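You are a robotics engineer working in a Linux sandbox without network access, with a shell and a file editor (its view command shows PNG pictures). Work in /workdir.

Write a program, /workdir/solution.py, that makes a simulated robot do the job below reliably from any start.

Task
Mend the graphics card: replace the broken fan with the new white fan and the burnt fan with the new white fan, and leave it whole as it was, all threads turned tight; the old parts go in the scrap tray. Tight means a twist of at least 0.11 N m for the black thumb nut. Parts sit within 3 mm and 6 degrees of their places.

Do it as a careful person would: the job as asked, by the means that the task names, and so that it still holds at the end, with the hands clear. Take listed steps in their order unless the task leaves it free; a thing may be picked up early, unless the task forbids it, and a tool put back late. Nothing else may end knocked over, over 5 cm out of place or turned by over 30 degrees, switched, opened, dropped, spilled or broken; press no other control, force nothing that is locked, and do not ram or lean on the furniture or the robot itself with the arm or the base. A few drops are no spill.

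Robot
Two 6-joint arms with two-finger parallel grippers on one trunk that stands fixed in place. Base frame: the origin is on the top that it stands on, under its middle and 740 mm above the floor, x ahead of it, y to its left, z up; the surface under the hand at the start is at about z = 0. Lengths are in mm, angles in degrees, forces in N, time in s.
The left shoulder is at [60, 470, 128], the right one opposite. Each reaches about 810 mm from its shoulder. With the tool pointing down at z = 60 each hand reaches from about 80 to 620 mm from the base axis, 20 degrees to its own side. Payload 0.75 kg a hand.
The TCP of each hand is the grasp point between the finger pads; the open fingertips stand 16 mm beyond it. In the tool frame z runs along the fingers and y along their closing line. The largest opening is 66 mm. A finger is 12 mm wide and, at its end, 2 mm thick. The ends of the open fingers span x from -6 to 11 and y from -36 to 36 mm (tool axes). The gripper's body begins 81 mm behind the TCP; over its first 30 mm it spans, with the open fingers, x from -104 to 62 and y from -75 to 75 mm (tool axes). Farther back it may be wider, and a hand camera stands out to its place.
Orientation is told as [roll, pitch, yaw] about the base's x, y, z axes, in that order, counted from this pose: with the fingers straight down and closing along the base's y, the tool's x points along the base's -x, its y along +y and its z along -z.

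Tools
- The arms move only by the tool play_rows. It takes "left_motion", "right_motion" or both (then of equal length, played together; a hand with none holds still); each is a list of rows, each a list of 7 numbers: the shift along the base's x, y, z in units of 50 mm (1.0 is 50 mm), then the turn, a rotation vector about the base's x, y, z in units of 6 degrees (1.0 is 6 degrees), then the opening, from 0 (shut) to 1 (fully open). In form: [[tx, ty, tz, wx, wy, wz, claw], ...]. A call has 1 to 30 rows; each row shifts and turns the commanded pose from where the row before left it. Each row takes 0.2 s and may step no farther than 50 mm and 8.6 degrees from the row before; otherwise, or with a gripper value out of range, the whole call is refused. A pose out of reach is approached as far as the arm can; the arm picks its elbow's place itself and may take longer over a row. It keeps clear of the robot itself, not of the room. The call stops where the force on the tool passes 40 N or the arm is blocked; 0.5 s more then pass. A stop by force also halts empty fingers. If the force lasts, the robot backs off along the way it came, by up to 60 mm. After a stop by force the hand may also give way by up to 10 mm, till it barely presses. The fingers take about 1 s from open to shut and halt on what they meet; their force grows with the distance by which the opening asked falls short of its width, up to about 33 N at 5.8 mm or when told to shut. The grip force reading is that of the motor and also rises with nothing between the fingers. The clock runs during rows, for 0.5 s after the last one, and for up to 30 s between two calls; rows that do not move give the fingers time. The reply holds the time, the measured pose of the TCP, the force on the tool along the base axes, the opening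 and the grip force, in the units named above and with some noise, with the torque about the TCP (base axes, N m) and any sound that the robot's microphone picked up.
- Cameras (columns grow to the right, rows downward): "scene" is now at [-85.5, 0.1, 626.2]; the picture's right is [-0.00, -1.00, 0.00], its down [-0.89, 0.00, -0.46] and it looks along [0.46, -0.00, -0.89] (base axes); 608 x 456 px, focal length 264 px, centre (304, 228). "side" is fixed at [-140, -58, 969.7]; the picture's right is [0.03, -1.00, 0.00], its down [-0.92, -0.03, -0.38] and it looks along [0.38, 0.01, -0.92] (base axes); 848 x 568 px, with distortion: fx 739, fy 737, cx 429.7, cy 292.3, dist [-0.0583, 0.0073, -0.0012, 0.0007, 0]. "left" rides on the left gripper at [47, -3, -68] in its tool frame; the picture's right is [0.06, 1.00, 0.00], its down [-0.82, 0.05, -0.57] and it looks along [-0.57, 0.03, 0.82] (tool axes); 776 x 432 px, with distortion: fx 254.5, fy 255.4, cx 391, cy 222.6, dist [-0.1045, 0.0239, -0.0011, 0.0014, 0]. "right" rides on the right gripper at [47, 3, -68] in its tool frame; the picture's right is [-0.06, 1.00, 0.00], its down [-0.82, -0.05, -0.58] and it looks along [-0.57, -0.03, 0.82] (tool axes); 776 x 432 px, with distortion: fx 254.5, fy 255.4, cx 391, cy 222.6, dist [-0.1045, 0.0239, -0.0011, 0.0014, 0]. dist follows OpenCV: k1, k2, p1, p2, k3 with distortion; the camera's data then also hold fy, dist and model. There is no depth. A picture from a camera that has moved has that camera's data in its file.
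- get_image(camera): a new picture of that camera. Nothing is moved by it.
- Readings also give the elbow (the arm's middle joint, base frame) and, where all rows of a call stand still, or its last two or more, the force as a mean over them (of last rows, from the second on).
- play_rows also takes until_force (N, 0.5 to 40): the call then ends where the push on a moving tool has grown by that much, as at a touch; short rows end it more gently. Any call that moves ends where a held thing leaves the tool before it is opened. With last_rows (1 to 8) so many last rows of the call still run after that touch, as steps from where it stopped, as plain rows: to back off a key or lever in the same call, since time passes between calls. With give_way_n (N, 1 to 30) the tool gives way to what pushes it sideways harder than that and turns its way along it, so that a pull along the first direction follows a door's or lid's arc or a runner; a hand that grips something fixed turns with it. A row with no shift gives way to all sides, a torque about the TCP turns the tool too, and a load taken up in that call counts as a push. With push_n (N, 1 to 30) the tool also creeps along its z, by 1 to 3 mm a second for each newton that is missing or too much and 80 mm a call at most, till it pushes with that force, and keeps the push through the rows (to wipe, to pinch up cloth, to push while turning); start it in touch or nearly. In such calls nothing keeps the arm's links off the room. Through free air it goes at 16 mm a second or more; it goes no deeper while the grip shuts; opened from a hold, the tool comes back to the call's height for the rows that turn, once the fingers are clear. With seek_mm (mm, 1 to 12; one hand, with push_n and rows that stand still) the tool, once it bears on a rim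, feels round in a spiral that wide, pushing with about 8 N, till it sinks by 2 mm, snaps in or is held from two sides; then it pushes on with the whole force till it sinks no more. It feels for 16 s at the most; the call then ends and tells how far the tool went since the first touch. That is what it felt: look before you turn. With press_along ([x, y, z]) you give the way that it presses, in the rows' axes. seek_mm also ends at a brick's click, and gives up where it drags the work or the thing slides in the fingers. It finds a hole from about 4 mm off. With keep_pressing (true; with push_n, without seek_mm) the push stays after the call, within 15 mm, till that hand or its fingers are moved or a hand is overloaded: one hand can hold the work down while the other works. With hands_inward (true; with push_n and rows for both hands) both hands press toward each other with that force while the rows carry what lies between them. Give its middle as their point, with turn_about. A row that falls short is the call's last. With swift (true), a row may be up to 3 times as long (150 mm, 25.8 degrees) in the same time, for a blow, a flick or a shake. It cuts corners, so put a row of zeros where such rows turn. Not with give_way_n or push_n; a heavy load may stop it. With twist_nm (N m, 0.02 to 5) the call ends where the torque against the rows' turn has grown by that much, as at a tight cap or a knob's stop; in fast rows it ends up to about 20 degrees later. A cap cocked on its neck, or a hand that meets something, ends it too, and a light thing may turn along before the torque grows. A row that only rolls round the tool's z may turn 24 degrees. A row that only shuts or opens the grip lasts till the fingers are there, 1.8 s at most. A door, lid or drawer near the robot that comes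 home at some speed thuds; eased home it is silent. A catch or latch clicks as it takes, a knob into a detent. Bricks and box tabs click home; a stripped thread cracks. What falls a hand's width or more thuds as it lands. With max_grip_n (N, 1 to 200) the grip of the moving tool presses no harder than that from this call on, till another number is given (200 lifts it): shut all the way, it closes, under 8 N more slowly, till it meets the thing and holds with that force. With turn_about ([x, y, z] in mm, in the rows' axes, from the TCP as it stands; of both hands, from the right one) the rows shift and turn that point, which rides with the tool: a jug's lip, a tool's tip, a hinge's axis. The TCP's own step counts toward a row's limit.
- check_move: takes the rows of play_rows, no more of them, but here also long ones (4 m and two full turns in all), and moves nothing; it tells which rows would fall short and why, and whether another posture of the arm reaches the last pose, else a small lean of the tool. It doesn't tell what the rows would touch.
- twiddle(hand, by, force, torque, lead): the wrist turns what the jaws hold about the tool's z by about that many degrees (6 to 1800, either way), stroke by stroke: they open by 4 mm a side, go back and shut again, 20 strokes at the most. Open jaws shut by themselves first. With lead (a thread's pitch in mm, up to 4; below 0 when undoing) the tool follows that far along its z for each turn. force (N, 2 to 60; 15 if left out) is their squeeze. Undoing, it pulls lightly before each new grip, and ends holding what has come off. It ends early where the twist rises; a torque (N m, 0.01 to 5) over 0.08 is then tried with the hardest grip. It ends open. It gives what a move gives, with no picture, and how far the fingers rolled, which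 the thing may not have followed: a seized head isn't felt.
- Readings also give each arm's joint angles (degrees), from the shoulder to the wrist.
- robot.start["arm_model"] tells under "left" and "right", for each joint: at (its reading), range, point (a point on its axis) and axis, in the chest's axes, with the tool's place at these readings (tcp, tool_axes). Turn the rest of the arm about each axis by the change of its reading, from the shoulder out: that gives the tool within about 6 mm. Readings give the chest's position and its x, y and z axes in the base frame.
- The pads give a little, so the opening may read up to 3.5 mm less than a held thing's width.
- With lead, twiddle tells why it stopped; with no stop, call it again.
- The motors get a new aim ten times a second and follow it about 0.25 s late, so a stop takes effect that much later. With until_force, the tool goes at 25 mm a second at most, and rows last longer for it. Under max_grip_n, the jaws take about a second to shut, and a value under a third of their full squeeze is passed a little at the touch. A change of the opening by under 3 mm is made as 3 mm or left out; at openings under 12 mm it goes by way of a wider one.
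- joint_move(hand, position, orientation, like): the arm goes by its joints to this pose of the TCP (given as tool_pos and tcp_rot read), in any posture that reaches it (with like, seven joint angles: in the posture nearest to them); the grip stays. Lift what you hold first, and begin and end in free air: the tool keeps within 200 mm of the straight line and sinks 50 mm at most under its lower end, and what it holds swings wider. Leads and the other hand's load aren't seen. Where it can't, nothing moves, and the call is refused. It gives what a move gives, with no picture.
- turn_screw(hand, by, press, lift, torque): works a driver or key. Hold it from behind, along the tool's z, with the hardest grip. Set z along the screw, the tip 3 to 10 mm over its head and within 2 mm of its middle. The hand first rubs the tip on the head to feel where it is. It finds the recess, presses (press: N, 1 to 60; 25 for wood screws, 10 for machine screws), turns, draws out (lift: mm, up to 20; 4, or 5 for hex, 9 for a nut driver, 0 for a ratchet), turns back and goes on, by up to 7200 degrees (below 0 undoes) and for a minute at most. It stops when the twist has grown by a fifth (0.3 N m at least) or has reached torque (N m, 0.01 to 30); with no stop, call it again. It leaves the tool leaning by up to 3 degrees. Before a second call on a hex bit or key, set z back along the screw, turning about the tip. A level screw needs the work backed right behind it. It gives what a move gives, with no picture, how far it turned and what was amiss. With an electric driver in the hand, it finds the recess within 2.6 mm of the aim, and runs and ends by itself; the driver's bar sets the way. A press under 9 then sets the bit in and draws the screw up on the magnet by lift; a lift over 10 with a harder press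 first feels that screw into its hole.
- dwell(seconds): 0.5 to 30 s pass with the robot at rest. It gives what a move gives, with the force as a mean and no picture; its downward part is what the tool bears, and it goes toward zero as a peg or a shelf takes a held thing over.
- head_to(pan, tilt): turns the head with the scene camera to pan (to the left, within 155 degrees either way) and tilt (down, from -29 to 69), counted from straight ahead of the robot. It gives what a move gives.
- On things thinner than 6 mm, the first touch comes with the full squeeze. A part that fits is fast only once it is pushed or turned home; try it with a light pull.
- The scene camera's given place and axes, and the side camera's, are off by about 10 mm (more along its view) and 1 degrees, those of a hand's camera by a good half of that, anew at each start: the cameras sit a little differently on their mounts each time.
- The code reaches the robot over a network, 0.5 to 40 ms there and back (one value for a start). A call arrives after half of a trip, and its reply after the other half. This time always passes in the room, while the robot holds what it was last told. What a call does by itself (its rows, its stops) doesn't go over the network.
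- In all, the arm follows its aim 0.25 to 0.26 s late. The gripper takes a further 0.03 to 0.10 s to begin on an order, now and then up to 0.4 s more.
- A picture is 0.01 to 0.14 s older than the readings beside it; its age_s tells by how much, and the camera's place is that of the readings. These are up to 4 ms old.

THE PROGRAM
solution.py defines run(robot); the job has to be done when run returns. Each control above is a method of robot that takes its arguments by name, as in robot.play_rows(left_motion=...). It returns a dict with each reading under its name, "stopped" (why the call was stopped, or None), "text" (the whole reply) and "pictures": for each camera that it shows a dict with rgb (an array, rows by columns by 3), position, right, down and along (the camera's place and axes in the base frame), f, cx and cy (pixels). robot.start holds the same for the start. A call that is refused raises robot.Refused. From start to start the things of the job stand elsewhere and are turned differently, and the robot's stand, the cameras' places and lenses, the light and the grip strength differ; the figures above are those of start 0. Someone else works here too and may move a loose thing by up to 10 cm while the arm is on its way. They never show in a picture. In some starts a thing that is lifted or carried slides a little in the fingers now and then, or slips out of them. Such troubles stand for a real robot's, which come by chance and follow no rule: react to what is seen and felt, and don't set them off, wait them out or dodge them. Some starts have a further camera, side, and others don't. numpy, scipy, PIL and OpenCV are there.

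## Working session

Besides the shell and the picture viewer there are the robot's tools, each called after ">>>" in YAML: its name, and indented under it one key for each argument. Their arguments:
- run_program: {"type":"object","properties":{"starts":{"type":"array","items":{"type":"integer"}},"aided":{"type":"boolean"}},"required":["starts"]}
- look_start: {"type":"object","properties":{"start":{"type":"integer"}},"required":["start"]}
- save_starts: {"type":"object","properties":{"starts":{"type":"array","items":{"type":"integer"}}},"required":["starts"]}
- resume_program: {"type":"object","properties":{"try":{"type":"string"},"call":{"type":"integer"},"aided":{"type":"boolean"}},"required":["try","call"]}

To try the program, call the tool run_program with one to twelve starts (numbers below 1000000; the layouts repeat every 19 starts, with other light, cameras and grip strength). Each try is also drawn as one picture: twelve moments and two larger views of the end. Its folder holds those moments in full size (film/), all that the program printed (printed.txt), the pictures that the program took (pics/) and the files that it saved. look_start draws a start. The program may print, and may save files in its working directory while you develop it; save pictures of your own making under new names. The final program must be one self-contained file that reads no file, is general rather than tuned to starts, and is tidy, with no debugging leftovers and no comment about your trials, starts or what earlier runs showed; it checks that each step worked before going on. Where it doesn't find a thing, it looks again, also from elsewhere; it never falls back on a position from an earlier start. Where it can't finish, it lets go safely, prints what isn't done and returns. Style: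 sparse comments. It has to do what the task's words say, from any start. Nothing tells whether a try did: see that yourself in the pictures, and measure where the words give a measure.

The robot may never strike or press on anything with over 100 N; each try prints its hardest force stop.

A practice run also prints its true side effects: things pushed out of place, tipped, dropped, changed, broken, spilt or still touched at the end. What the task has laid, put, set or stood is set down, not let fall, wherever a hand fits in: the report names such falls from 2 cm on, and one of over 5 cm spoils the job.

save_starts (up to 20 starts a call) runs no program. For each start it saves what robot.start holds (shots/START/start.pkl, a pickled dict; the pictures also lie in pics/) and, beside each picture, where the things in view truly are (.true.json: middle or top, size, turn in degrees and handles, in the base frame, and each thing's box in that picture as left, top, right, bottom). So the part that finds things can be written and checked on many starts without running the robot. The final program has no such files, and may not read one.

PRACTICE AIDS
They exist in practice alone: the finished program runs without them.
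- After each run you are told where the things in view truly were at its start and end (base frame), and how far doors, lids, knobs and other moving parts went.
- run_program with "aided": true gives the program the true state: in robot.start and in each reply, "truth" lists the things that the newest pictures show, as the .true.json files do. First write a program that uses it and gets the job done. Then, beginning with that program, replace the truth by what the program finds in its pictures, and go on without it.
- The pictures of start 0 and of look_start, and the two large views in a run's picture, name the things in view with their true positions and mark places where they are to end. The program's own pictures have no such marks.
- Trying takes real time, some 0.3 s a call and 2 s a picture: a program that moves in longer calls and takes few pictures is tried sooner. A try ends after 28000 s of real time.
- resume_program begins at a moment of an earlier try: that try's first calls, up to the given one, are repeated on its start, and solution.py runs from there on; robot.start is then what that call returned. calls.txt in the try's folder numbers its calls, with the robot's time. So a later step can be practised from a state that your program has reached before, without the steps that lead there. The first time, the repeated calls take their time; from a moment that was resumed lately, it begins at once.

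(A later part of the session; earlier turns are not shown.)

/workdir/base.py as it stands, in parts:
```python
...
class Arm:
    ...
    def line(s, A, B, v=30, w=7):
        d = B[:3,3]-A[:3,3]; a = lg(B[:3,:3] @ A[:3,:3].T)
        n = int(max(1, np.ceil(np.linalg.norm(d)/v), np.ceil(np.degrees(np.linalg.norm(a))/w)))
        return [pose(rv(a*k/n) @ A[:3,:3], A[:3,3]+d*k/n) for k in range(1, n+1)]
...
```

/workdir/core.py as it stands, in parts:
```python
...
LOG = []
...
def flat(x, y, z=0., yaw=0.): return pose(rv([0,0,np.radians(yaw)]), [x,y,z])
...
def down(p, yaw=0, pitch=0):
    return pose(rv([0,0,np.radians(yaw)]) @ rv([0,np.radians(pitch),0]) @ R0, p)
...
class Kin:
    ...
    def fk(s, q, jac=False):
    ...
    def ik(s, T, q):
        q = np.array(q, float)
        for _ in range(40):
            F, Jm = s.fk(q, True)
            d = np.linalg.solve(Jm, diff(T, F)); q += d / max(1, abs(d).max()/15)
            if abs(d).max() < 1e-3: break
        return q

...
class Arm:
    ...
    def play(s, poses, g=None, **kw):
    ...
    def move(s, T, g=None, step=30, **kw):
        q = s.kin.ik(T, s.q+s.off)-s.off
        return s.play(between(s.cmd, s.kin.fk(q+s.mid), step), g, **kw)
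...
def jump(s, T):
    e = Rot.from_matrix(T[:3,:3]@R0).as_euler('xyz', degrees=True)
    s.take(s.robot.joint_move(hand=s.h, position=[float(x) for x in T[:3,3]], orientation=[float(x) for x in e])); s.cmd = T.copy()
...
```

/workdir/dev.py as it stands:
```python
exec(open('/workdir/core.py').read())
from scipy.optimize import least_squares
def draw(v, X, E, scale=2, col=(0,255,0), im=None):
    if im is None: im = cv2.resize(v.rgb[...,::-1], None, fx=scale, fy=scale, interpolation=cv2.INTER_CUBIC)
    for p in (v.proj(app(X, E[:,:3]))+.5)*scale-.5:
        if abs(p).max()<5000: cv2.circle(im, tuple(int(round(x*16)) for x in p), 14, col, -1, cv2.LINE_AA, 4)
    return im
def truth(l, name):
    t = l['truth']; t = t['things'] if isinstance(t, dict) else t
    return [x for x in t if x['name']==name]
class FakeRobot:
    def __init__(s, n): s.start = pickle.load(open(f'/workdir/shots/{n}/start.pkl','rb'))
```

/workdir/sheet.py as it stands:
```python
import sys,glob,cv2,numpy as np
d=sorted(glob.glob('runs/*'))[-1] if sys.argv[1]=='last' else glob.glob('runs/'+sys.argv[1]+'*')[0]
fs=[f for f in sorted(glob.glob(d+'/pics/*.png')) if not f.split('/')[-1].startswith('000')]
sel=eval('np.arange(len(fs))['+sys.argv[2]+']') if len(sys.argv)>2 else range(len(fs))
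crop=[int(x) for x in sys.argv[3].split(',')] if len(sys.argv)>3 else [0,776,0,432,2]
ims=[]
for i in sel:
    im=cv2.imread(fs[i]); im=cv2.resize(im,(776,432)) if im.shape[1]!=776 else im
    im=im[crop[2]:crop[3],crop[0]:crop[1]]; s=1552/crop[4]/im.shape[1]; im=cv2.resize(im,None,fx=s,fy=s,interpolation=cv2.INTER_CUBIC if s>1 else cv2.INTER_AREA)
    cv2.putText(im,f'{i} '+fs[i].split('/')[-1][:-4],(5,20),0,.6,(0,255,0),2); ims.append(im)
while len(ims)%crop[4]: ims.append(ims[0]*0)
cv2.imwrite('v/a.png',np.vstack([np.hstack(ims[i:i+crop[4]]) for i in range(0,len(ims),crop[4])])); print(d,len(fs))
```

```bash
cd /workdir; cat $(ls -d runs/* | tail -1)/printed.txt | cut -c1-220 | head -60
```

```text
   1.2 None [287.1, 22.9, 218.4] [1.8, 1.0, -0.5] [0.8, -0.7, 2.4] [0.04, 0.0, -0.01] 66.0 0.0 
[ 0.01 -0.51 -0.09 -0.08 -0.11 -0.01]
   fix 180 1.00 0.12 off [ 0.36  0.17 -0.18  0.36 -1.08 -0.13] jump [-2.57 -5.73 -0.62 -1.15 -0.05 -0.46]
   settle 5 [-0.49  1.18  2.11 -0.24 -0.12  0.22] mid [-0.1  -0.64 -0.8  -0.06  0.01 -0.23]
   fix 141 0.92 0.10 off [ 0.32  0.33 -0.39  0.51 -0.96 -0.24] jump [ 0.01 -0.6  -0.19  0.02  0.16 -0.04]
[ 66.79  18.9   88.21  -0.43  73.71 -87.32] [-0.11 -1.41 -0.42 -0.06  0.08 -0.45] [-99.64  -0.63 104.01   0.09  -0.24]
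[  66.8    18.85   88.26   -0.41   73.76 -157.03] [-0.12 -1.39 -0.44 -0.05 -0.03 -0.75] [-100.05   -0.79  104.11    0.13   -0.15]
[ 66.77  18.91  88.26  -0.45  73.98 -98.54] [-0.09 -1.42 -0.47 -0.05 -0.2   0.77] [-100.86   -0.82  103.69   -0.19   -0.02]
[ 66.76  18.86  88.42  -0.43  73.87 -38.56] [-0.09 -1.36 -0.65 -0.05 -0.04  0.77] [-101.16   -0.89  103.3    -0.14    0.02]
[66.74 18.81 88.43 -0.38 74.03 21.6 ] [-0.08 -1.32 -0.65 -0.05 -0.19  0.59] [-101.68   -1.04  103.59   -0.11    0.21]
[66.75 18.77 88.45 -0.44 73.83 81.44] [-0.1  -1.3  -0.63  0.04 -0.05  0.73] [-101.14   -0.69  103.8    -0.01    0.04]
[ 66.73  18.8   88.42  -0.45  73.79 141.42] [-0.07 -1.35 -0.58  0.03 -0.05  0.77] [-101.02   -0.4   103.7     0.01    0.06]
[  66.73   18.79   88.39   -0.56   73.87 -156.65] [-0.05 -1.32 -0.56  0.09 -0.14 -1.12] [-101.3    -0.17  104.     -0.09    0.03]
   settle 5 [ 0.13  0.18  1.29 -0.2  -0.15 -0.08] mid [-0.1  -0.75 -0.88 -0.02  0.08 -0.23]
   29.8 None [234.2, 67.7, 91.6] [-0.7, -0.2, 136.4] [1.6, -5.0, 0.1] [0.01, -0.09, 0.01] 16.8 33.2 
[-98.68  -0.    91.01   0.73   0.07]
   33.0 None [234.3, 67.8, 91.9] [-0.1, -0.7, 75.2] [0.6, -2.0, -0.7] [-0.11, -0.13, -0.07] 16.8 33.1 
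[-98.77   0.11  91.31  -0.64  -0.39]
   33.9 None [234.3, 67.7, 91.9] [-0.1, -0.7, 75.5] [-0.3, -0.1, -7.4] [-0.14, -0.06, 0.1] 16.8 32.8 
pull [-98.67   0.1   91.31  -0.64  -0.38] [-0.1  -0.96 -1.16 -0.03  0.38 -0.23]
[('black thumb nut', [232.0, 62.0, 73.0], -145.0, 0), ('black thumb nut', [250.0, -135.0, 72.0], -85.0, 0)]
   settle 5 [-0.68  1.09 -2.1   0.43  0.08 -0.09] mid [-0.17 -0.99 -0.83  0.03  0.02 -0.25]
   45.2 None [232.7, 69.1, 88.4] [-1.0, -1.3, 136.5] [-1.2, 0.6, 2.0] [-0.06, -0.09, 0.01] 16.4 32.1 
[-100.22   -1.37   87.73   -0.74   -0.07]
   48.4 None [234.8, 68.8, 88.9] [0.6, -1.5, 75.7] [0.2, -0.3, 6.1] [-0.09, 0.01, -0.13] 15.8 33.1 
[-99.73   0.71  88.23   0.64   0.41]
   49.3 None [234.1, 68.6, 89.7] [0.8, -1.5, 75.8] [-3.3, 2.7, -16.1] [-0.04, -0.15, 0.07] 15.8 32.6 
pull [-99.59  -0.01  89.03   0.69   0.69] [-0.17 -1.19 -0.96 -0.07  0.15 -0.25]
[('black thumb nut', [231.0, 62.0, 74.0], 145.0, 0), ('black thumb nut', [250.0, -135.0, 72.0], -85.0, 0)]
   settle 5 [ 0.51 -0.92  2.1   0.07 -0.   -0.29] mid [-0.03 -0.99 -0.43  0.01 -0.18 -0.14]
   60.9 None [235.2, 66.2, 94.1] [-0.8, -0.5, 136.2] [1.1, -0.9, -0.6] [0.02, 0.11, 0.03] 16.1 33.8 
[-97.1    0.85  93.48   0.32   0.06]
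   64.0 None [232.9, 65.2, 94.5] [0.1, -0.9, 75.2] [-0.1, 0.9, 0.4] [0.11, 0.14, -0.07] 15.9 32.9 
[-96.32  -1.56  93.89  -0.32  -0.15]
   64.9 None [232.9, 65.2, 94.6] [0.1, -0.9, 75.5] [0.3, -3.9, -12.1] [-0.02, -0.04, 0.08] 15.9 32.6 
pull [-96.32  -1.56  93.99  -0.32  -0.14] [-0.03 -1.17 -0.73  0.01  0.1  -0.14]
[('black thumb nut', [231.0, 62.0, 74.0], 87.0, 0), ('black thumb nut', [250.0, -135.0, 72.0], -85.0, 0)]
```

```bash
cd /workdir; cat core.py > solution.py; cat >> solution.py <<'EOF'
def main(robot):
    C=flat(241,-37,0,-85)
    a = Arm(robot,'left')
    jump(a, a.T)
    a.move(C@down([-99,0,130]))
    u=a.kin.ik(a.cmd,a.q)
    def go(tag,u,n=1):
        a.play([a.kin.fk(u)]*n); LOG.append((tag,u.copy(),a.q.copy(),a.r['left_ft_force'],a.r['left_moment'],a.T[:3,3].copy()))
    for j,st,n in ((0,.06,16),(1,.15,16),(2,.1,16)):
        for d in [1]*n+[-1]*(2*n)+[1]*n:
            u[j]+=d*st; go(('ramp',j),u)
    rng=np.random.default_rng(0); u0=u.copy()
    for k in range(90):
        u[:3]=u0[:3]+rng.uniform(-1,1,3)*[.7,1.4,1]; go(('rand',0),u,2)
EOF
```

```text
(no output)
```

>>> run_program:
  starts: [0]
  aided: true

```text
start 0: the program ran to its end; ended at 231 s after 284 calls; force stops 0; side effects: none; picture: runs/008_start0/film.png
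truly, at the start (base frame, mm): clamped graphics card middle [241.0, -37.0, 36.0], turned -85.0 degrees; white fan middle [219.0, 310.0, 10.0], turned -85.0 degrees; white fan middle [241.0, -37.0, 54.0], turned -85.0 degrees; white fan middle [239.0, 243.0, 10.0], turned -173.0 degrees; red shroud middle [241.0, -37.0, 59.0], turned -85.0 degrees; black thumb nut middle [232.0, 62.0, 72.0], turned -85.0 degrees; black thumb nut middle [250.0, -135.0, 72.0], turned -85.0 degrees; broken fan middle [236.0, 21.0, 54.0], turned -85.0 degrees; burnt fan middle [246.0, -95.0, 54.0], turned -85.0 degrees; vga scrap top [248.0, -337.0, 4.0], turned -79.0 degrees; graphics card leaflet middle [475.0, -76.0, 133.0], turned -89.0 degrees; scrap tray middle [248.0, -337.0, 14.0], turned -79.0 degrees; spares tray middle [223.0, 268.0, 6.0], turned -85.0 degrees
truly, at the end (base frame, mm): clamped graphics card middle [241.0, -37.0, 36.0], turned -85.0 degrees; white fan middle [219.0, 310.0, 10.0], turned -85.0 degrees; white fan middle [241.0, -37.0, 54.0], turned -85.0 degrees; white fan middle [239.0, 243.0, 10.0], turned -173.0 degrees; red shroud middle [241.0, -37.0, 59.0], turned -85.0 degrees; black thumb nut middle [232.0, 62.0, 72.0], turned -85.0 degrees; black thumb nut middle [250.0, -135.0, 72.0], turned -85.0 degrees; broken fan middle [236.0, 21.0, 54.0], turned -85.0 degrees; burnt fan middle [246.0, -95.0, 54.0], turned -85.0 degrees; vga scrap top [248.0, -337.0, 4.0], turned -79.0 degrees; spares tray middle [223.0, 268.0, 6.0], turned -85.0 degrees; graphics card leaflet middle [475.0, -76.0, 133.0], turned -89.0 degrees; scrap tray middle [248.0, -337.0, 14.0], turned -79.0 degrees
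```

```bash
cd /workdir; python3 - <<'EOF'
exec(open('dev.py').read())
import glob
L=pickle.load(open(sorted(glob.glob('runs/*'))[-1]+'/log.pkl','rb'))
im=np.full((1000,1500,3),255,np.uint8)
def plot(r,c,x,y,xr,yr,line=True,col=(200,0,0)):
    o=np.array([c*500+250,r*500+250]); P=(o+np.c_[np.array(x)/xr*240,-np.array(y)/yr*240]).astype(int)
    for t in np.arange(-3,3.01,.5):
        if abs(t)<=xr: cv2.line(im,(int(o[0]+t/xr*240),int(o[1]-240)),(int(o[0]+t/xr*240),int(o[1]+240)),(220,220,220) if t else (120,120,120))
        if abs(t)<=yr: cv2.line(im,(int(o[0]-240),int(o[1]-t/yr*240)),(int(o[0]+240),int(o[1]-t/yr*240)),(220,220,220) if t else (120,120,120))
    if line: cv2.polylines(im,[P.astype(np.int32)],False,col)
    for p in P: cv2.circle(im,tuple(int(z) for z in p),3,col,-1)
U=np.array([l[1] for l in L]);Q=np.array([l[2] for l in L])
for j,R in enumerate((1.1,2.6,1.8)):
    k=[i for i,l in enumerate(L) if l[0]==('ramp',j)]; u0=U[k[-1],j]
    plot(0,j,U[k,j]-u0,Q[k,j]-u0,R,R)
    k=np.array([i for i,l in enumerate(L) if l[0][0]=='rand'])
    plot(1,j,U[k,j]-Q[k-1,j],Q[k,j]-Q[k-1,j],R*1.2,R*1.2,False)
cv2.imwrite('v/a.png',im)
EOF
```

```text
(no output)
```

View /workdir/v/a.png

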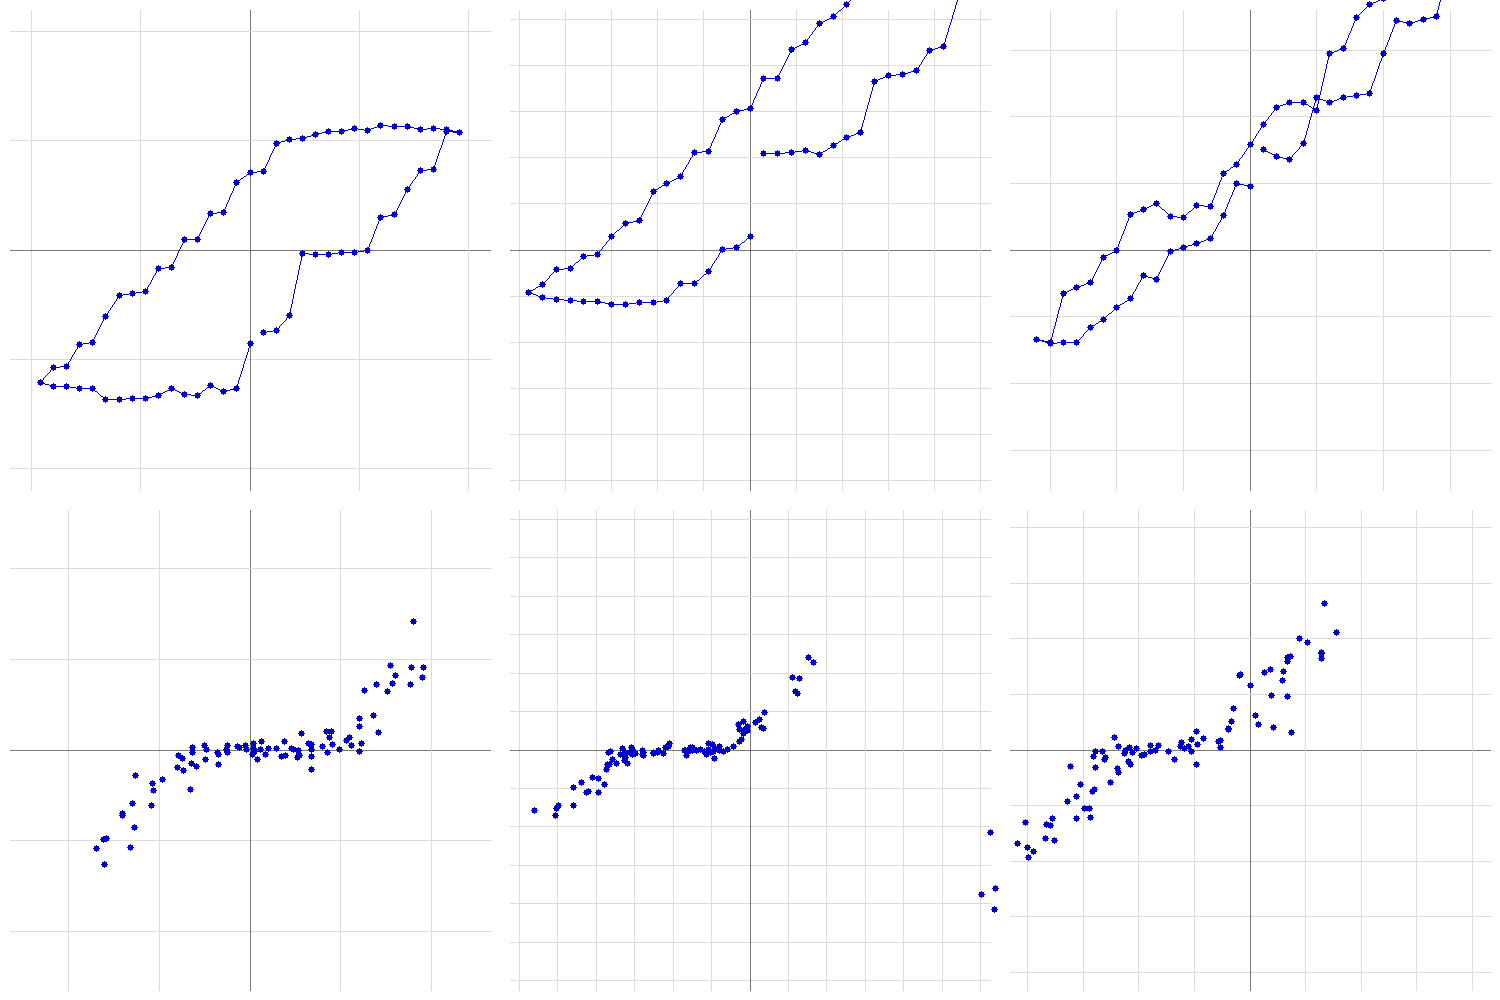

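```bash
cd /workdir && ls && wc -l core.py dev.py sheet.py && cat core.py
```

```text
base.py
core.py
dev.py
fing.pkl
fing1.py
fing2.py
fing3.pkl
fing3.py
kin.py
pics
runs
sheet.py
shots
solution.py
start0
v
vis.py
  228 core.py
   12 dev.py
   12 sheet.py
  252 total
import numpy as np, cv2, pickle, time
from scipy import ndimage as ndi
from scipy.spatial.transform import Rotation as Rot
np.set_printoptions(precision=2,suppress=True,linewidth=200)
LOG = []
def save(): pickle.dump(LOG, open('log.pkl','wb'))

R0 = np.diag([-1., 1., -1.])
JOINTS = [0, 1, 3, 4, 5, 6]
TIP = 15.0
def rv(v): return Rot.from_rotvec(v).as_matrix()
def lg(R): return Rot.from_matrix(R).as_rotvec()
def pose(R, p):
    T = np.eye(4); T[:3,:3] = R; T[:3,3] = p; return T
def inv(T): return pose(T[:3,:3].T, -T[:3,:3].T @ T[:3,3])
def app(T, P): return np.asarray(P, float) @ T[:3,:3].T + T[:3,3]
def flat(x, y, z=0., yaw=0.): return pose(rv([0,0,np.radians(yaw)]), [x,y,z])
def twist(x): return pose(rv(np.radians(x[3:])), x[:3])
def six(T): return np.r_[T[:3,3], np.degrees(lg(T[:3,:3]))]
def diff(A, B): return np.r_[A[:3,3]-B[:3,3], np.degrees(lg(A[:3,:3] @ B[:3,:3].T))]
def down(p, yaw=0, pitch=0):
    return pose(rv([0,0,np.radians(yaw)]) @ rv([0,np.radians(pitch),0]) @ R0, p)
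def read_pose(r, h):
    return pose(Rot.from_euler('xyz', r[h+'_tcp_rot'], degrees=True).as_matrix() @ R0, r[h+'_tool_pos'])
def between(A, B, step=30, turn=7):
    d = diff(B, A)
    n = int(max(1, np.ceil(np.linalg.norm(d[:3])/step), np.ceil(np.linalg.norm(d[3:])/turn)))
    return [pose(rv(np.radians(d[3:])*k/n) @ A[:3,:3], A[:3,3]+d[:3]*k/n) for k in range(1, n+1)]

class Kin:
    def __init__(s, start, h):
        m = start['arm_model'][h]
        s.at = np.array(m['at'])[JOINTS]; s.pt = np.array(m['point'])[JOINTS] + start['chest position']
        s.ax = np.array(m['axis'])[JOINTS]; s.ax /= np.linalg.norm(s.ax, axis=1)[:, None]
        s.rng = np.array(m['range'])[JOINTS]
        s.T0 = pose(Rot.from_matrix(np.array(m['tool_axes']).T).as_matrix(), np.array(m['tcp']) + start['chest position'])
    def fk(s, q, jac=False):
        T = np.eye(4); A = []; P = []
        for a, p, R in zip(s.ax, s.pt, rv(s.ax*np.radians(q - s.at)[:, None])):
            A.append(T[:3,:3] @ a); P.append(T[:3,:3] @ p + T[:3,3])
            T = T @ pose(R, p - R @ p)
        T = T @ s.T0
        if not jac: return T
        A = np.array(A); P = np.array(P)
        return T, np.vstack([np.radians(np.cross(A, T[:3,3]-P).T), A.T])
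    def ik(s, T, q):
        q = np.array(q, float)
        for _ in range(40):
            F, Jm = s.fk(q, True)
            d = np.linalg.solve(Jm, diff(T, F)); q += d / max(1, abs(d).max()/15)
            if abs(d).max() < 1e-3: break
        return q

class View:
    def __init__(s, pic):
        s.rgb = np.asarray(pic['rgb']); s.im = s.rgb.astype(np.float32)
        s.f = np.array([pic['f'], pic.get('fy', pic['f'])], float); s.c = np.array([pic['cx'], pic['cy']], float)
        s.dist = np.array(pic.get('dist', np.zeros(5)), float)
        s.T = pose(Rot.from_matrix(np.array([pic['right'], pic['down'], pic['along']]).T).as_matrix(), pic['position'])
        s.free = np.ones(s.im.shape[:2], np.float32)
    def proj(s, P):
        z = np.maximum(P[...,2], 1e-3); x = P[...,0]/z; y = P[...,1]/z
        k1,k2,p1,p2,k3 = s.dist; r2 = np.minimum(x*x+y*y, 9); d = 1+r2*(k1+r2*(k2+r2*k3))
        return np.stack([x*d+2*p1*x*y+p2*(r2+2*x*x), y*d+p1*(r2+2*y*y)+2*p2*x*y], -1)*s.f+s.c
    def ray(s, uv):
        uv = np.asarray(uv, float); n = (uv-s.c)/s.f; P = np.concatenate([n, np.ones_like(n[...,:1])], -1)
        for _ in range(25): P[...,:2] += (uv-s.proj(P))/s.f
        return P
def seg(a, b, n, step=3):
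    a, b = np.array(a, float), np.array(b, float); L = np.linalg.norm(b-a); k = max(1, int(round(L/step)))
    u = (np.arange(k)+.5)/k
    return np.hstack([a+u[:,None]*(b-a), np.tile((b-a)/L, (k,1)), np.tile(n, (k,1))])
def ring(c, r, sign=1, k=36):
    a = np.arange(k)*2*np.pi/k; n = np.c_[np.cos(a), np.sin(a), 0*a]
    return np.hstack([np.array(c)+r*n, np.c_[-n[:,1], n[:,0], 0*a], sign*n])
def sample(im, uv, border=cv2.BORDER_REPLICATE):
    uv = np.clip(uv, -1e4, 1e4).astype(np.float32)
    return cv2.remap(im, uv[...,0], uv[...,1], cv2.INTER_LINEAR, borderMode=border)
def normals(v, X, E):
    P = app(X, E[:,:3]); uv = v.proj(P)
    t = v.proj(P+.2*E[:,3:6]@X[:3,:3].T)-uv; t /= np.linalg.norm(t, axis=1)[:,None]+1e-9
    n = np.c_[t[:,1], -t[:,0]]
    o = v.proj(P+.2*E[:,6:9]@X[:3,:3].T)-uv
    return uv, n*np.where((n*o).sum(1) < 0, -1, 1)[:,None], t
def search(ch, uv, n, t, R):
    d = np.arange(-R-1.5, R+1.51, .5)
    prof = sum(sample(ch, uv[:,None]+d[None,:,None]*n[:,None]+k*t[:,None]) for k in (-1,0,1))/3
    g = -ndi.gaussian_filter1d(prof, 1.5, axis=1, order=1, mode='nearest')*2
    sc = g*np.exp(-.5*(d/(R+1))**2)
    sc[:,1:-1] *= (g[:,1:-1] >= g[:,2:]) & (g[:,1:-1] >= g[:,:-2])
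    i = sc[:,2:-2].argmax(1)+2; k = np.arange(len(uv))
    a, b, c = g[k,i-1], g[k,i], g[k,i+1]
    return d[i]+.25*np.clip((a-c)/np.minimum(a-2*b+c, -1e-6), -1, 1), np.where(sc[k,i] > 0, b, 0)

def fit(v, place, edges, x, x0, info, reach=(10, 6, 3, 2)):
    """place(x): pose of the model in the camera; edges(X): list of (channel, edge points, least slope)."""
    x = np.array(x, float); out = {}
    for R in reach:
        X = place(x); P = []; m = []; N = []; tried = 0
        for ch, E, thr in edges(X):
            if not len(E): continue
            uv, n, t = normals(v, X, E)
            vis = (sample(v.free, uv[None], cv2.BORDER_CONSTANT)[0] > .99) & (app(X, E[:,:3])[:,2] > 10)
            d, g = search(ch, uv, n, t, R); ok = vis & (g > thr); tried += vis.sum()
            P.append(E[ok,:3]); m.append((uv+n*d[:,None])[ok]); N.append(n[ok])
        P, m, N = np.vstack(P), np.vstack(m), np.vstack(N)
        if len(P) < 8: return x, dict(n=0, share=0., H=info)
        res = lambda x: ((v.proj(app(place(x), P))-m)*N).sum(1)
        r = res(x); Jm = np.array([(res(x+d)-r)*100 for d in np.eye(len(x))*.01]).T; dx = np.zeros(len(x))
        for c in np.geomspace(max(R/2, .6), max(R/8, .5), 6):
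            W = 1/(1+((r+Jm@dx)/c)**2)**1.5/max(1.2, R/2)**2
            H = Jm.T@(W[:,None]*Jm)+info
            dx = -np.linalg.solve(H, Jm.T@(W*r)+info@(x-x0))
        x += dx
    r = res(x); good = abs(r) < 1
    return x, dict(n=int(good.sum()), share=good.sum()/max(tried, 1), H=H, med=np.median(abs(r)), m=m, good=good)

def finger_edges(w):
    E = np.vstack([seg([8.54,2.16,14],[15.74,18.0,-22],[1,0,.5],1.6), seg([6.5,.04,15.12],[.5,-.06,14.9],[0,-.2,1],.75), seg([-2.23,.15,13],[-23.28,6.02,-45],[-1,0,0],2)])
    E[:,1] += w/2
    return np.vstack([E, E*np.tile([1,-1,1],3)])
def calibrate(v, M0, w=66):
    E = finger_edges(w); ch = v.im.max(2)
    soft = cv2.GaussianBlur(np.clip(ch, 40, 100), (0,0), 2.)
    uv, n, t = normals(v, inv(M0), E)
    g = np.stack(np.meshgrid(np.arange(-12,12.1), np.arange(-12,12.1), np.arange(-20,20.1,2)), -1).reshape(-1,3)
    U = v.proj(app(inv(M0), E[:,:3])[None]+g[:,None])
    x = np.r_[-g[(sample(soft, U+3*n)-sample(soft, U-3*n)).mean(1).argmax()], 0, 0, 0]
    x, q = fit(v, lambda x: inv(M0@twist(x)), lambda X: [(-ch, E, 4)], x, np.zeros(6), np.diag(1/np.array([4,4,7,.5,.5,.5])**2), (6,3,2,2))
    return M0@twist(x), q
def finger_mask(v, M, w):
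    free = np.ones(v.im.shape[:2], np.uint8)
    rim = np.array([[-30,8,-62],[-1.5,0,15],[8.4,0,15.2],[8.4,1.8,15.2],[18.5,24,-36],[22,45,-45],[20,70,-60]])+[0,w/2,0]
    for sg in (1,-1):
        uv = v.proj(app(inv(M), np.vstack([np.linspace(a,b,6) for a,b in zip(rim,rim[1:])])*[1,sg,1]))
        uv = np.vstack([uv, [uv[-1,0]+sg*600, uv[-1,1]], [uv[-1,0]+sg*600, 900], [uv[0,0], 900]])
        cv2.fillPoly(free, [np.round(np.clip(uv,-3000,3000)).astype(np.int32)], 0)
    return cv2.erode(free, np.ones((9,9),np.uint8), borderValue=0).astype(np.float32)

class Arm:
    def __init__(s, robot, h):
        s.robot, s.h = robot, h
        s.kin = Kin(robot.start, h); s.take(robot.start); s.cmd = s.T.copy(); s.g = 1.
        s.M0 = inv(s.T) @ View(robot.start['pictures'][h]).T; s.M = s.M0
        s.mid = np.zeros(6); s.half = np.array([.32,.8,.4,.08,.05,.42])
        s.off = np.zeros(6); s.P = np.diag(np.array([1,1.5,1.5,2.5,2.5,3])**2); s.q_fix = s.q
    def take(s, r):
        s.r = r; s.T = read_pose(r, s.h); s.q = s.kin.ik(s.T, np.array(r[s.h+'_joint angles'])[JOINTS])
        s.width = r[s.h+'_grip_width']; return r
    def at(s): return s.kin.fk(s.q+s.off)
    def play(s, poses, g=None, **kw):
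        if g is not None: s.g = g
        rows = []
        for T in poses:
            rows.append([float(x) for x in np.r_[diff(T, s.cmd)/[50,50,50,6,6,6], s.g]]); s.cmd = T.copy()
        for i in range(0, len(rows), 30):
            r = s.take(s.robot.play_rows(**{s.h+'_motion': rows[i:i+30]}, **kw))
            if r['stopped']:
                print('STOPPED', r['stopped']); s.cmd = s.T.copy(); break
        return r
    def move(s, T, g=None, step=30, **kw):
        q = s.kin.ik(T, s.q+s.off)-s.off
        return s.play(between(s.cmd, s.kin.fk(q+s.mid), step), g, **kw)
    def glide(s, T, step=8, g=None, tol=.3, **kw):
        q = s.q.copy(); start = s.q.copy(); poses = []
        F, Jm = s.kin.fk(q+s.off, True); lever = np.linalg.norm(Jm[:3], axis=0)
        e = diff(T, F); dq = np.linalg.solve(Jm, e)
        still = np.r_[[False]*3, abs(dq[3:]) < [.4,.4,.6]]
        if np.linalg.norm(e[:3]) < 6 and np.linalg.norm(e[3:]) < 3:
            dq[still] = 0; dq[:3] = np.linalg.solve(Jm[:3,:3], e[:3]-Jm[:3,3:]@dq[3:])
            dq[:3] *= abs(dq[:3])*lever[:3] > tol
            if not dq.any(): return None
            path = [q+dq]*2; way = np.sign(dq)
            poses = [s.kin.fk(p+s.mid+way*s.half) for p in path]
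        else:
            for P in between(F, T, step, 5):
                p = s.kin.ik(P, q+s.off)-s.off
                way = np.clip((p-q)/.03, -1, 1)*(abs(p-start) > .03); q = p
                poses.append(s.kin.fk(p+s.mid+way*s.half))
            poses.append(poses[-1])
        r = s.play(poses, g, **kw)
        if not r['stopped']:
            miss = s.kin.ik(s.cmd, s.q)-s.q-s.mid-way*s.half
            sure = abs(way) > .99; sure[3:5] = True
            s.mid += miss*sure*[1,1,1,.6,.6,1]
        return r
    def settle(s, T, tol=.5, n=6, step=8):
        for i in range(n):
            e = diff(T, s.at())
            if np.linalg.norm(e[:3]) < tol and np.linalg.norm(e[3:]) < 1: break
            if s.glide(T, step, tol=tol*.5) is None: break
        print('   settle', i, diff(s.at(), T), 'mid', s.mid)
    def snap(s, tag=''):
        p = s.robot.get_image(camera=s.h); v = View(p['pictures'][s.h])
        v.free = finger_mask(v, s.M, s.width)
        LOG.append(dict(tag=tag, h=s.h, pic=p['pictures'][s.h], T=s.T.copy(), q=s.q.copy(), w=s.width, truth=p.get('truth'), M=s.M, off=s.off.copy(), P=s.P.copy()))
        return v
    def fix(s, v, C, edges, reach=(10,6,3,2)):
        P = s.P+np.diag(np.array([.1,.1,.1,.3,.3,.3])**2+(.01*abs(s.q-s.q_fix)[:5].max())**2)
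        x, q = fit(v, lambda x: inv(s.kin.fk(s.q+x)@s.M)@C, edges, s.off, s.off, np.linalg.inv(P), reach)
        old = s.at(); s.off = x; s.P = np.linalg.inv(q['H']); s.q_fix = s.q
        print('   fix', q['n'], '%.2f %.2f'%(q['share'], q['med']), 'off', s.off, 'jump', diff(s.at(), old))
        return q

def facing(X, E):
    return ((inv(X)[:3,3]-E[:,:3])*E[:,6:9]).sum(1)
def shroud_edges(v):
    red = v.im[...,0]-.5*(v.im[...,1]+v.im[...,2])
    sides = np.vstack([seg([-104,y,63],[104,y,63],[0,np.sign(y),0]) for y in (-29,29)])
    rest = np.vstack([seg([x,a,63],[x,b,63],[np.sign(x),0,0]) for x in (-108,108) for a,b in ((-25,-12),(12,25))]+[ring([x,0,63],22,-1) for x in (-58,0,58)])
    def edges(X):
        A = sides.copy(); A[facing(X, A) > 0, 2] = 54
        return [(red, np.vstack([A, rest[facing(X, rest) < 3]]), 6)]
    return edges
def brief(r,h):
    print('  ', r['time_s'], r['stopped'], r[h+'_tool_pos'], r[h+'_tcp_rot'], r[h+'_ft_force'], r[h+'_moment'], r[h+'_grip_width'], r[h+'_finger_force'], ' | '.join(l for l in r['text'].split('\n') if not l.startswith(('left','right','chest','head','time_s'))))
def run(robot):
    try: main(robot)
    finally: save()
def jump(s, T):
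    e = Rot.from_matrix(T[:3,:3]@R0).as_euler('xyz', degrees=True)
    s.take(s.robot.joint_move(hand=s.h, position=[float(x) for x in T[:3,3]], orientation=[float(x) for x in e])); s.cmd = T.copy()
def roll(s, by, step=24, **kw):
    n = int(np.ceil(abs(by)/step))
    return s.play([s.cmd@flat(0,0,0,by*k/n) for k in range(1,n+1)], **kw)
def things(): 
    t = LOG[-1]['truth']; t = t['things'] if isinstance(t, dict) else t
    return [(x['name'], x.get('centre'), x.get('yaw'), x.get('tilt')) for x in t or [] if 'nut' in x['name']]
```

```bash
cd /workdir && cat dev.py sheet.py && diff core.py solution.py; ls runs; cat shots/0/pics/000_scene.true.json | head -80
```

```text
exec(open('/workdir/core.py').read())
from scipy.optimize import least_squares
def draw(v, X, E, scale=2, col=(0,255,0), im=None):
    if im is None: im = cv2.resize(v.rgb[...,::-1], None, fx=scale, fy=scale, interpolation=cv2.INTER_CUBIC)
    for p in (v.proj(app(X, E[:,:3]))+.5)*scale-.5:
        if abs(p).max()<5000: cv2.circle(im, tuple(int(round(x*16)) for x in p), 14, col, -1, cv2.LINE_AA, 4)
    return im
def truth(l, name):
    t = l['truth']; t = t['things'] if isinstance(t, dict) else t
    return [x for x in t if x['name']==name]
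class FakeRobot:
    def __init__(s, n): s.start = pickle.load(open(f'/workdir/shots/{n}/start.pkl','rb'))
import sys,glob,cv2,numpy as np
d=sorted(glob.glob('runs/*'))[-1] if sys.argv[1]=='last' else glob.glob('runs/'+sys.argv[1]+'*')[0]
fs=[f for f in sorted(glob.glob(d+'/pics/*.png')) if not f.split('/')[-1].startswith('000')]
sel=eval('np.arange(len(fs))['+sys.argv[2]+']') if len(sys.argv)>2 else range(len(fs))
crop=[int(x) for x in sys.argv[3].split(',')] if len(sys.argv)>3 else [0,776,0,432,2]
ims=[]
for i in sel:
    im=cv2.imread(fs[i]); im=cv2.resize(im,(776,432)) if im.shape[1]!=776 else im
    im=im[crop[2]:crop[3],crop[0]:crop[1]]; s=1552/crop[4]/im.shape[1]; im=cv2.resize(im,None,fx=s,fy=s,interpolation=cv2.INTER_CUBIC if s>1 else cv2.INTER_AREA)
    cv2.putText(im,f'{i} '+fs[i].split('/')[-1][:-4],(5,20),0,.6,(0,255,0),2); ims.append(im)
while len(ims)%crop[4]: ims.append(ims[0]*0)
cv2.imwrite('v/a.png',np.vstack([np.hstack(ims[i:i+crop[4]]) for i in range(0,len(ims),crop[4])])); print(d,len(fs))
228a229,242
> def main(robot):
>     C=flat(241,-37,0,-85)
>     a = Arm(robot,'left')
>     jump(a, a.T)
>     a.move(C@down([-99,0,130]))
>     u=a.kin.ik(a.cmd,a.q)
>     def go(tag,u,n=1):
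>         a.play([a.kin.fk(u)]*n); LOG.append((tag,u.copy(),a.q.copy(),a.r['left_ft_force'],a.r['left_moment'],a.T[:3,3].copy()))
>     for j,st,n in ((0,.06,16),(1,.15,16),(2,.1,16)):
>         for d in [1]*n+[-1]*(2*n)+[1]*n:
>             u[j]+=d*st; go(('ramp',j),u)
>     rng=np.random.default_rng(0); u0=u.copy()
>     for k in range(90):
>         u[:3]=u0[:3]+rng.uniform(-1,1,3)*[.7,1.4,1]; go(('rand',0),u,2)
002_start0
003_start0
004_start0
005_start0
006_start0
007_start0
008_start0
{"time_s": 0.0, "things": [{"name": "clamped graphics card", "centre": [241.0, -37.0, 36.0], "size": [290.0, 120.0, 72.0], "yaw": -85.0, "tilt": 0, "foot_top_z": [0.0, 72.0], "box": [264, 204, 376, 251]}, {"name": "white fan", "centre": [219.0, 310.0, 10.0], "size": [50.0, 50.0, 12.0], "yaw": -85.0, "tilt": 0, "foot_top_z": [4.0, 16.0], "box": [182, 223, 204, 243]}, {"name": "white fan", "centre": [241.0, -37.0, 54.0], "size": [50.0, 50.0, 12.0], "yaw": -85.0, "tilt": 0, "foot_top_z": [48.0, 60.0], "box": [312, 210, 329, 224]}, {"name": "white fan", "centre": [239.0, 243.0, 10.0], "size": [50.0, 50.0, 12.0], "yaw": -173.0, "tilt": 0, "foot_top_z": [4.0, 16.0], "box": [209, 216, 229, 236]}, {"name": "red shroud", "centre": [241.0, -37.0, 59.0], "size": [216.0, 58.0, 9.0], "yaw": -85.0, "tilt": 0, "foot_top_z": [54.0, 63.0], "box": [278, 204, 364, 231]}, {"name": "black thumb nut", "centre": [232.0, 62.0, 72.0], "size": [18.0, 18.0, 18.0], "yaw": -85.0, "tilt": 0, "foot_top_z": [63.0, 81.0], "box": [278, 213, 286, 222]}, {"name": "black thumb nut", "centre": [250.0, -135.0, 72.0], "size": [18.0, 18.0, 18.0], "yaw": -85.0, "tilt": 0, "foot_top_z": [63.0, 81.0], "box": [356, 207, 363, 216]}, {"name": "broken fan", "centre": [236.0, 21.0, 54.0], "size": [50.0, 50.0, 12.0], "yaw": -85.0, "tilt":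 0, "foot_top_z": [48.0, 60.0], "box": [290, 212, 307, 226]}, {"name": "burnt fan", "centre": [246.0, -95.0, 54.0], "size": [50.0, 50.0, 12.0], "yaw": -85.0, "tilt": 0, "foot_top_z": [48.0, 60.0], "box": [334, 208, 351, 223]}, {"name": "vga scrap", "top": [248.0, -337.0, 4.0], "size": [158.0, 98.0], "yaw": -79.0}, {"name": "graphics card leaflet", "centre": [475.0, -76.0, 133.0], "size": [420.0, 193.0, 265.0], "yaw": -89.0, "tilt": 0, "foot_top_z": [0.0, 265.0], "box": [258, 69, 426, 188]}, {"name": "scrap tray", "centre": [248.0, -337.0, 14.0], "size": [170.0, 110.0, 28.0], "yaw": -79.0, "tilt": 0, "foot_top_z": [0.0, 28.0], "box": [392, 200, 470, 249]}, {"name": "spares tray", "centre": [223.0, 268.0, 6.0], "size": [170.0, 100.0, 12.0], "yaw": -85.0, "tilt": 0, "foot_top_z": [0.0, 12.0], "box": [175, 213, 241, 252]}]}
```

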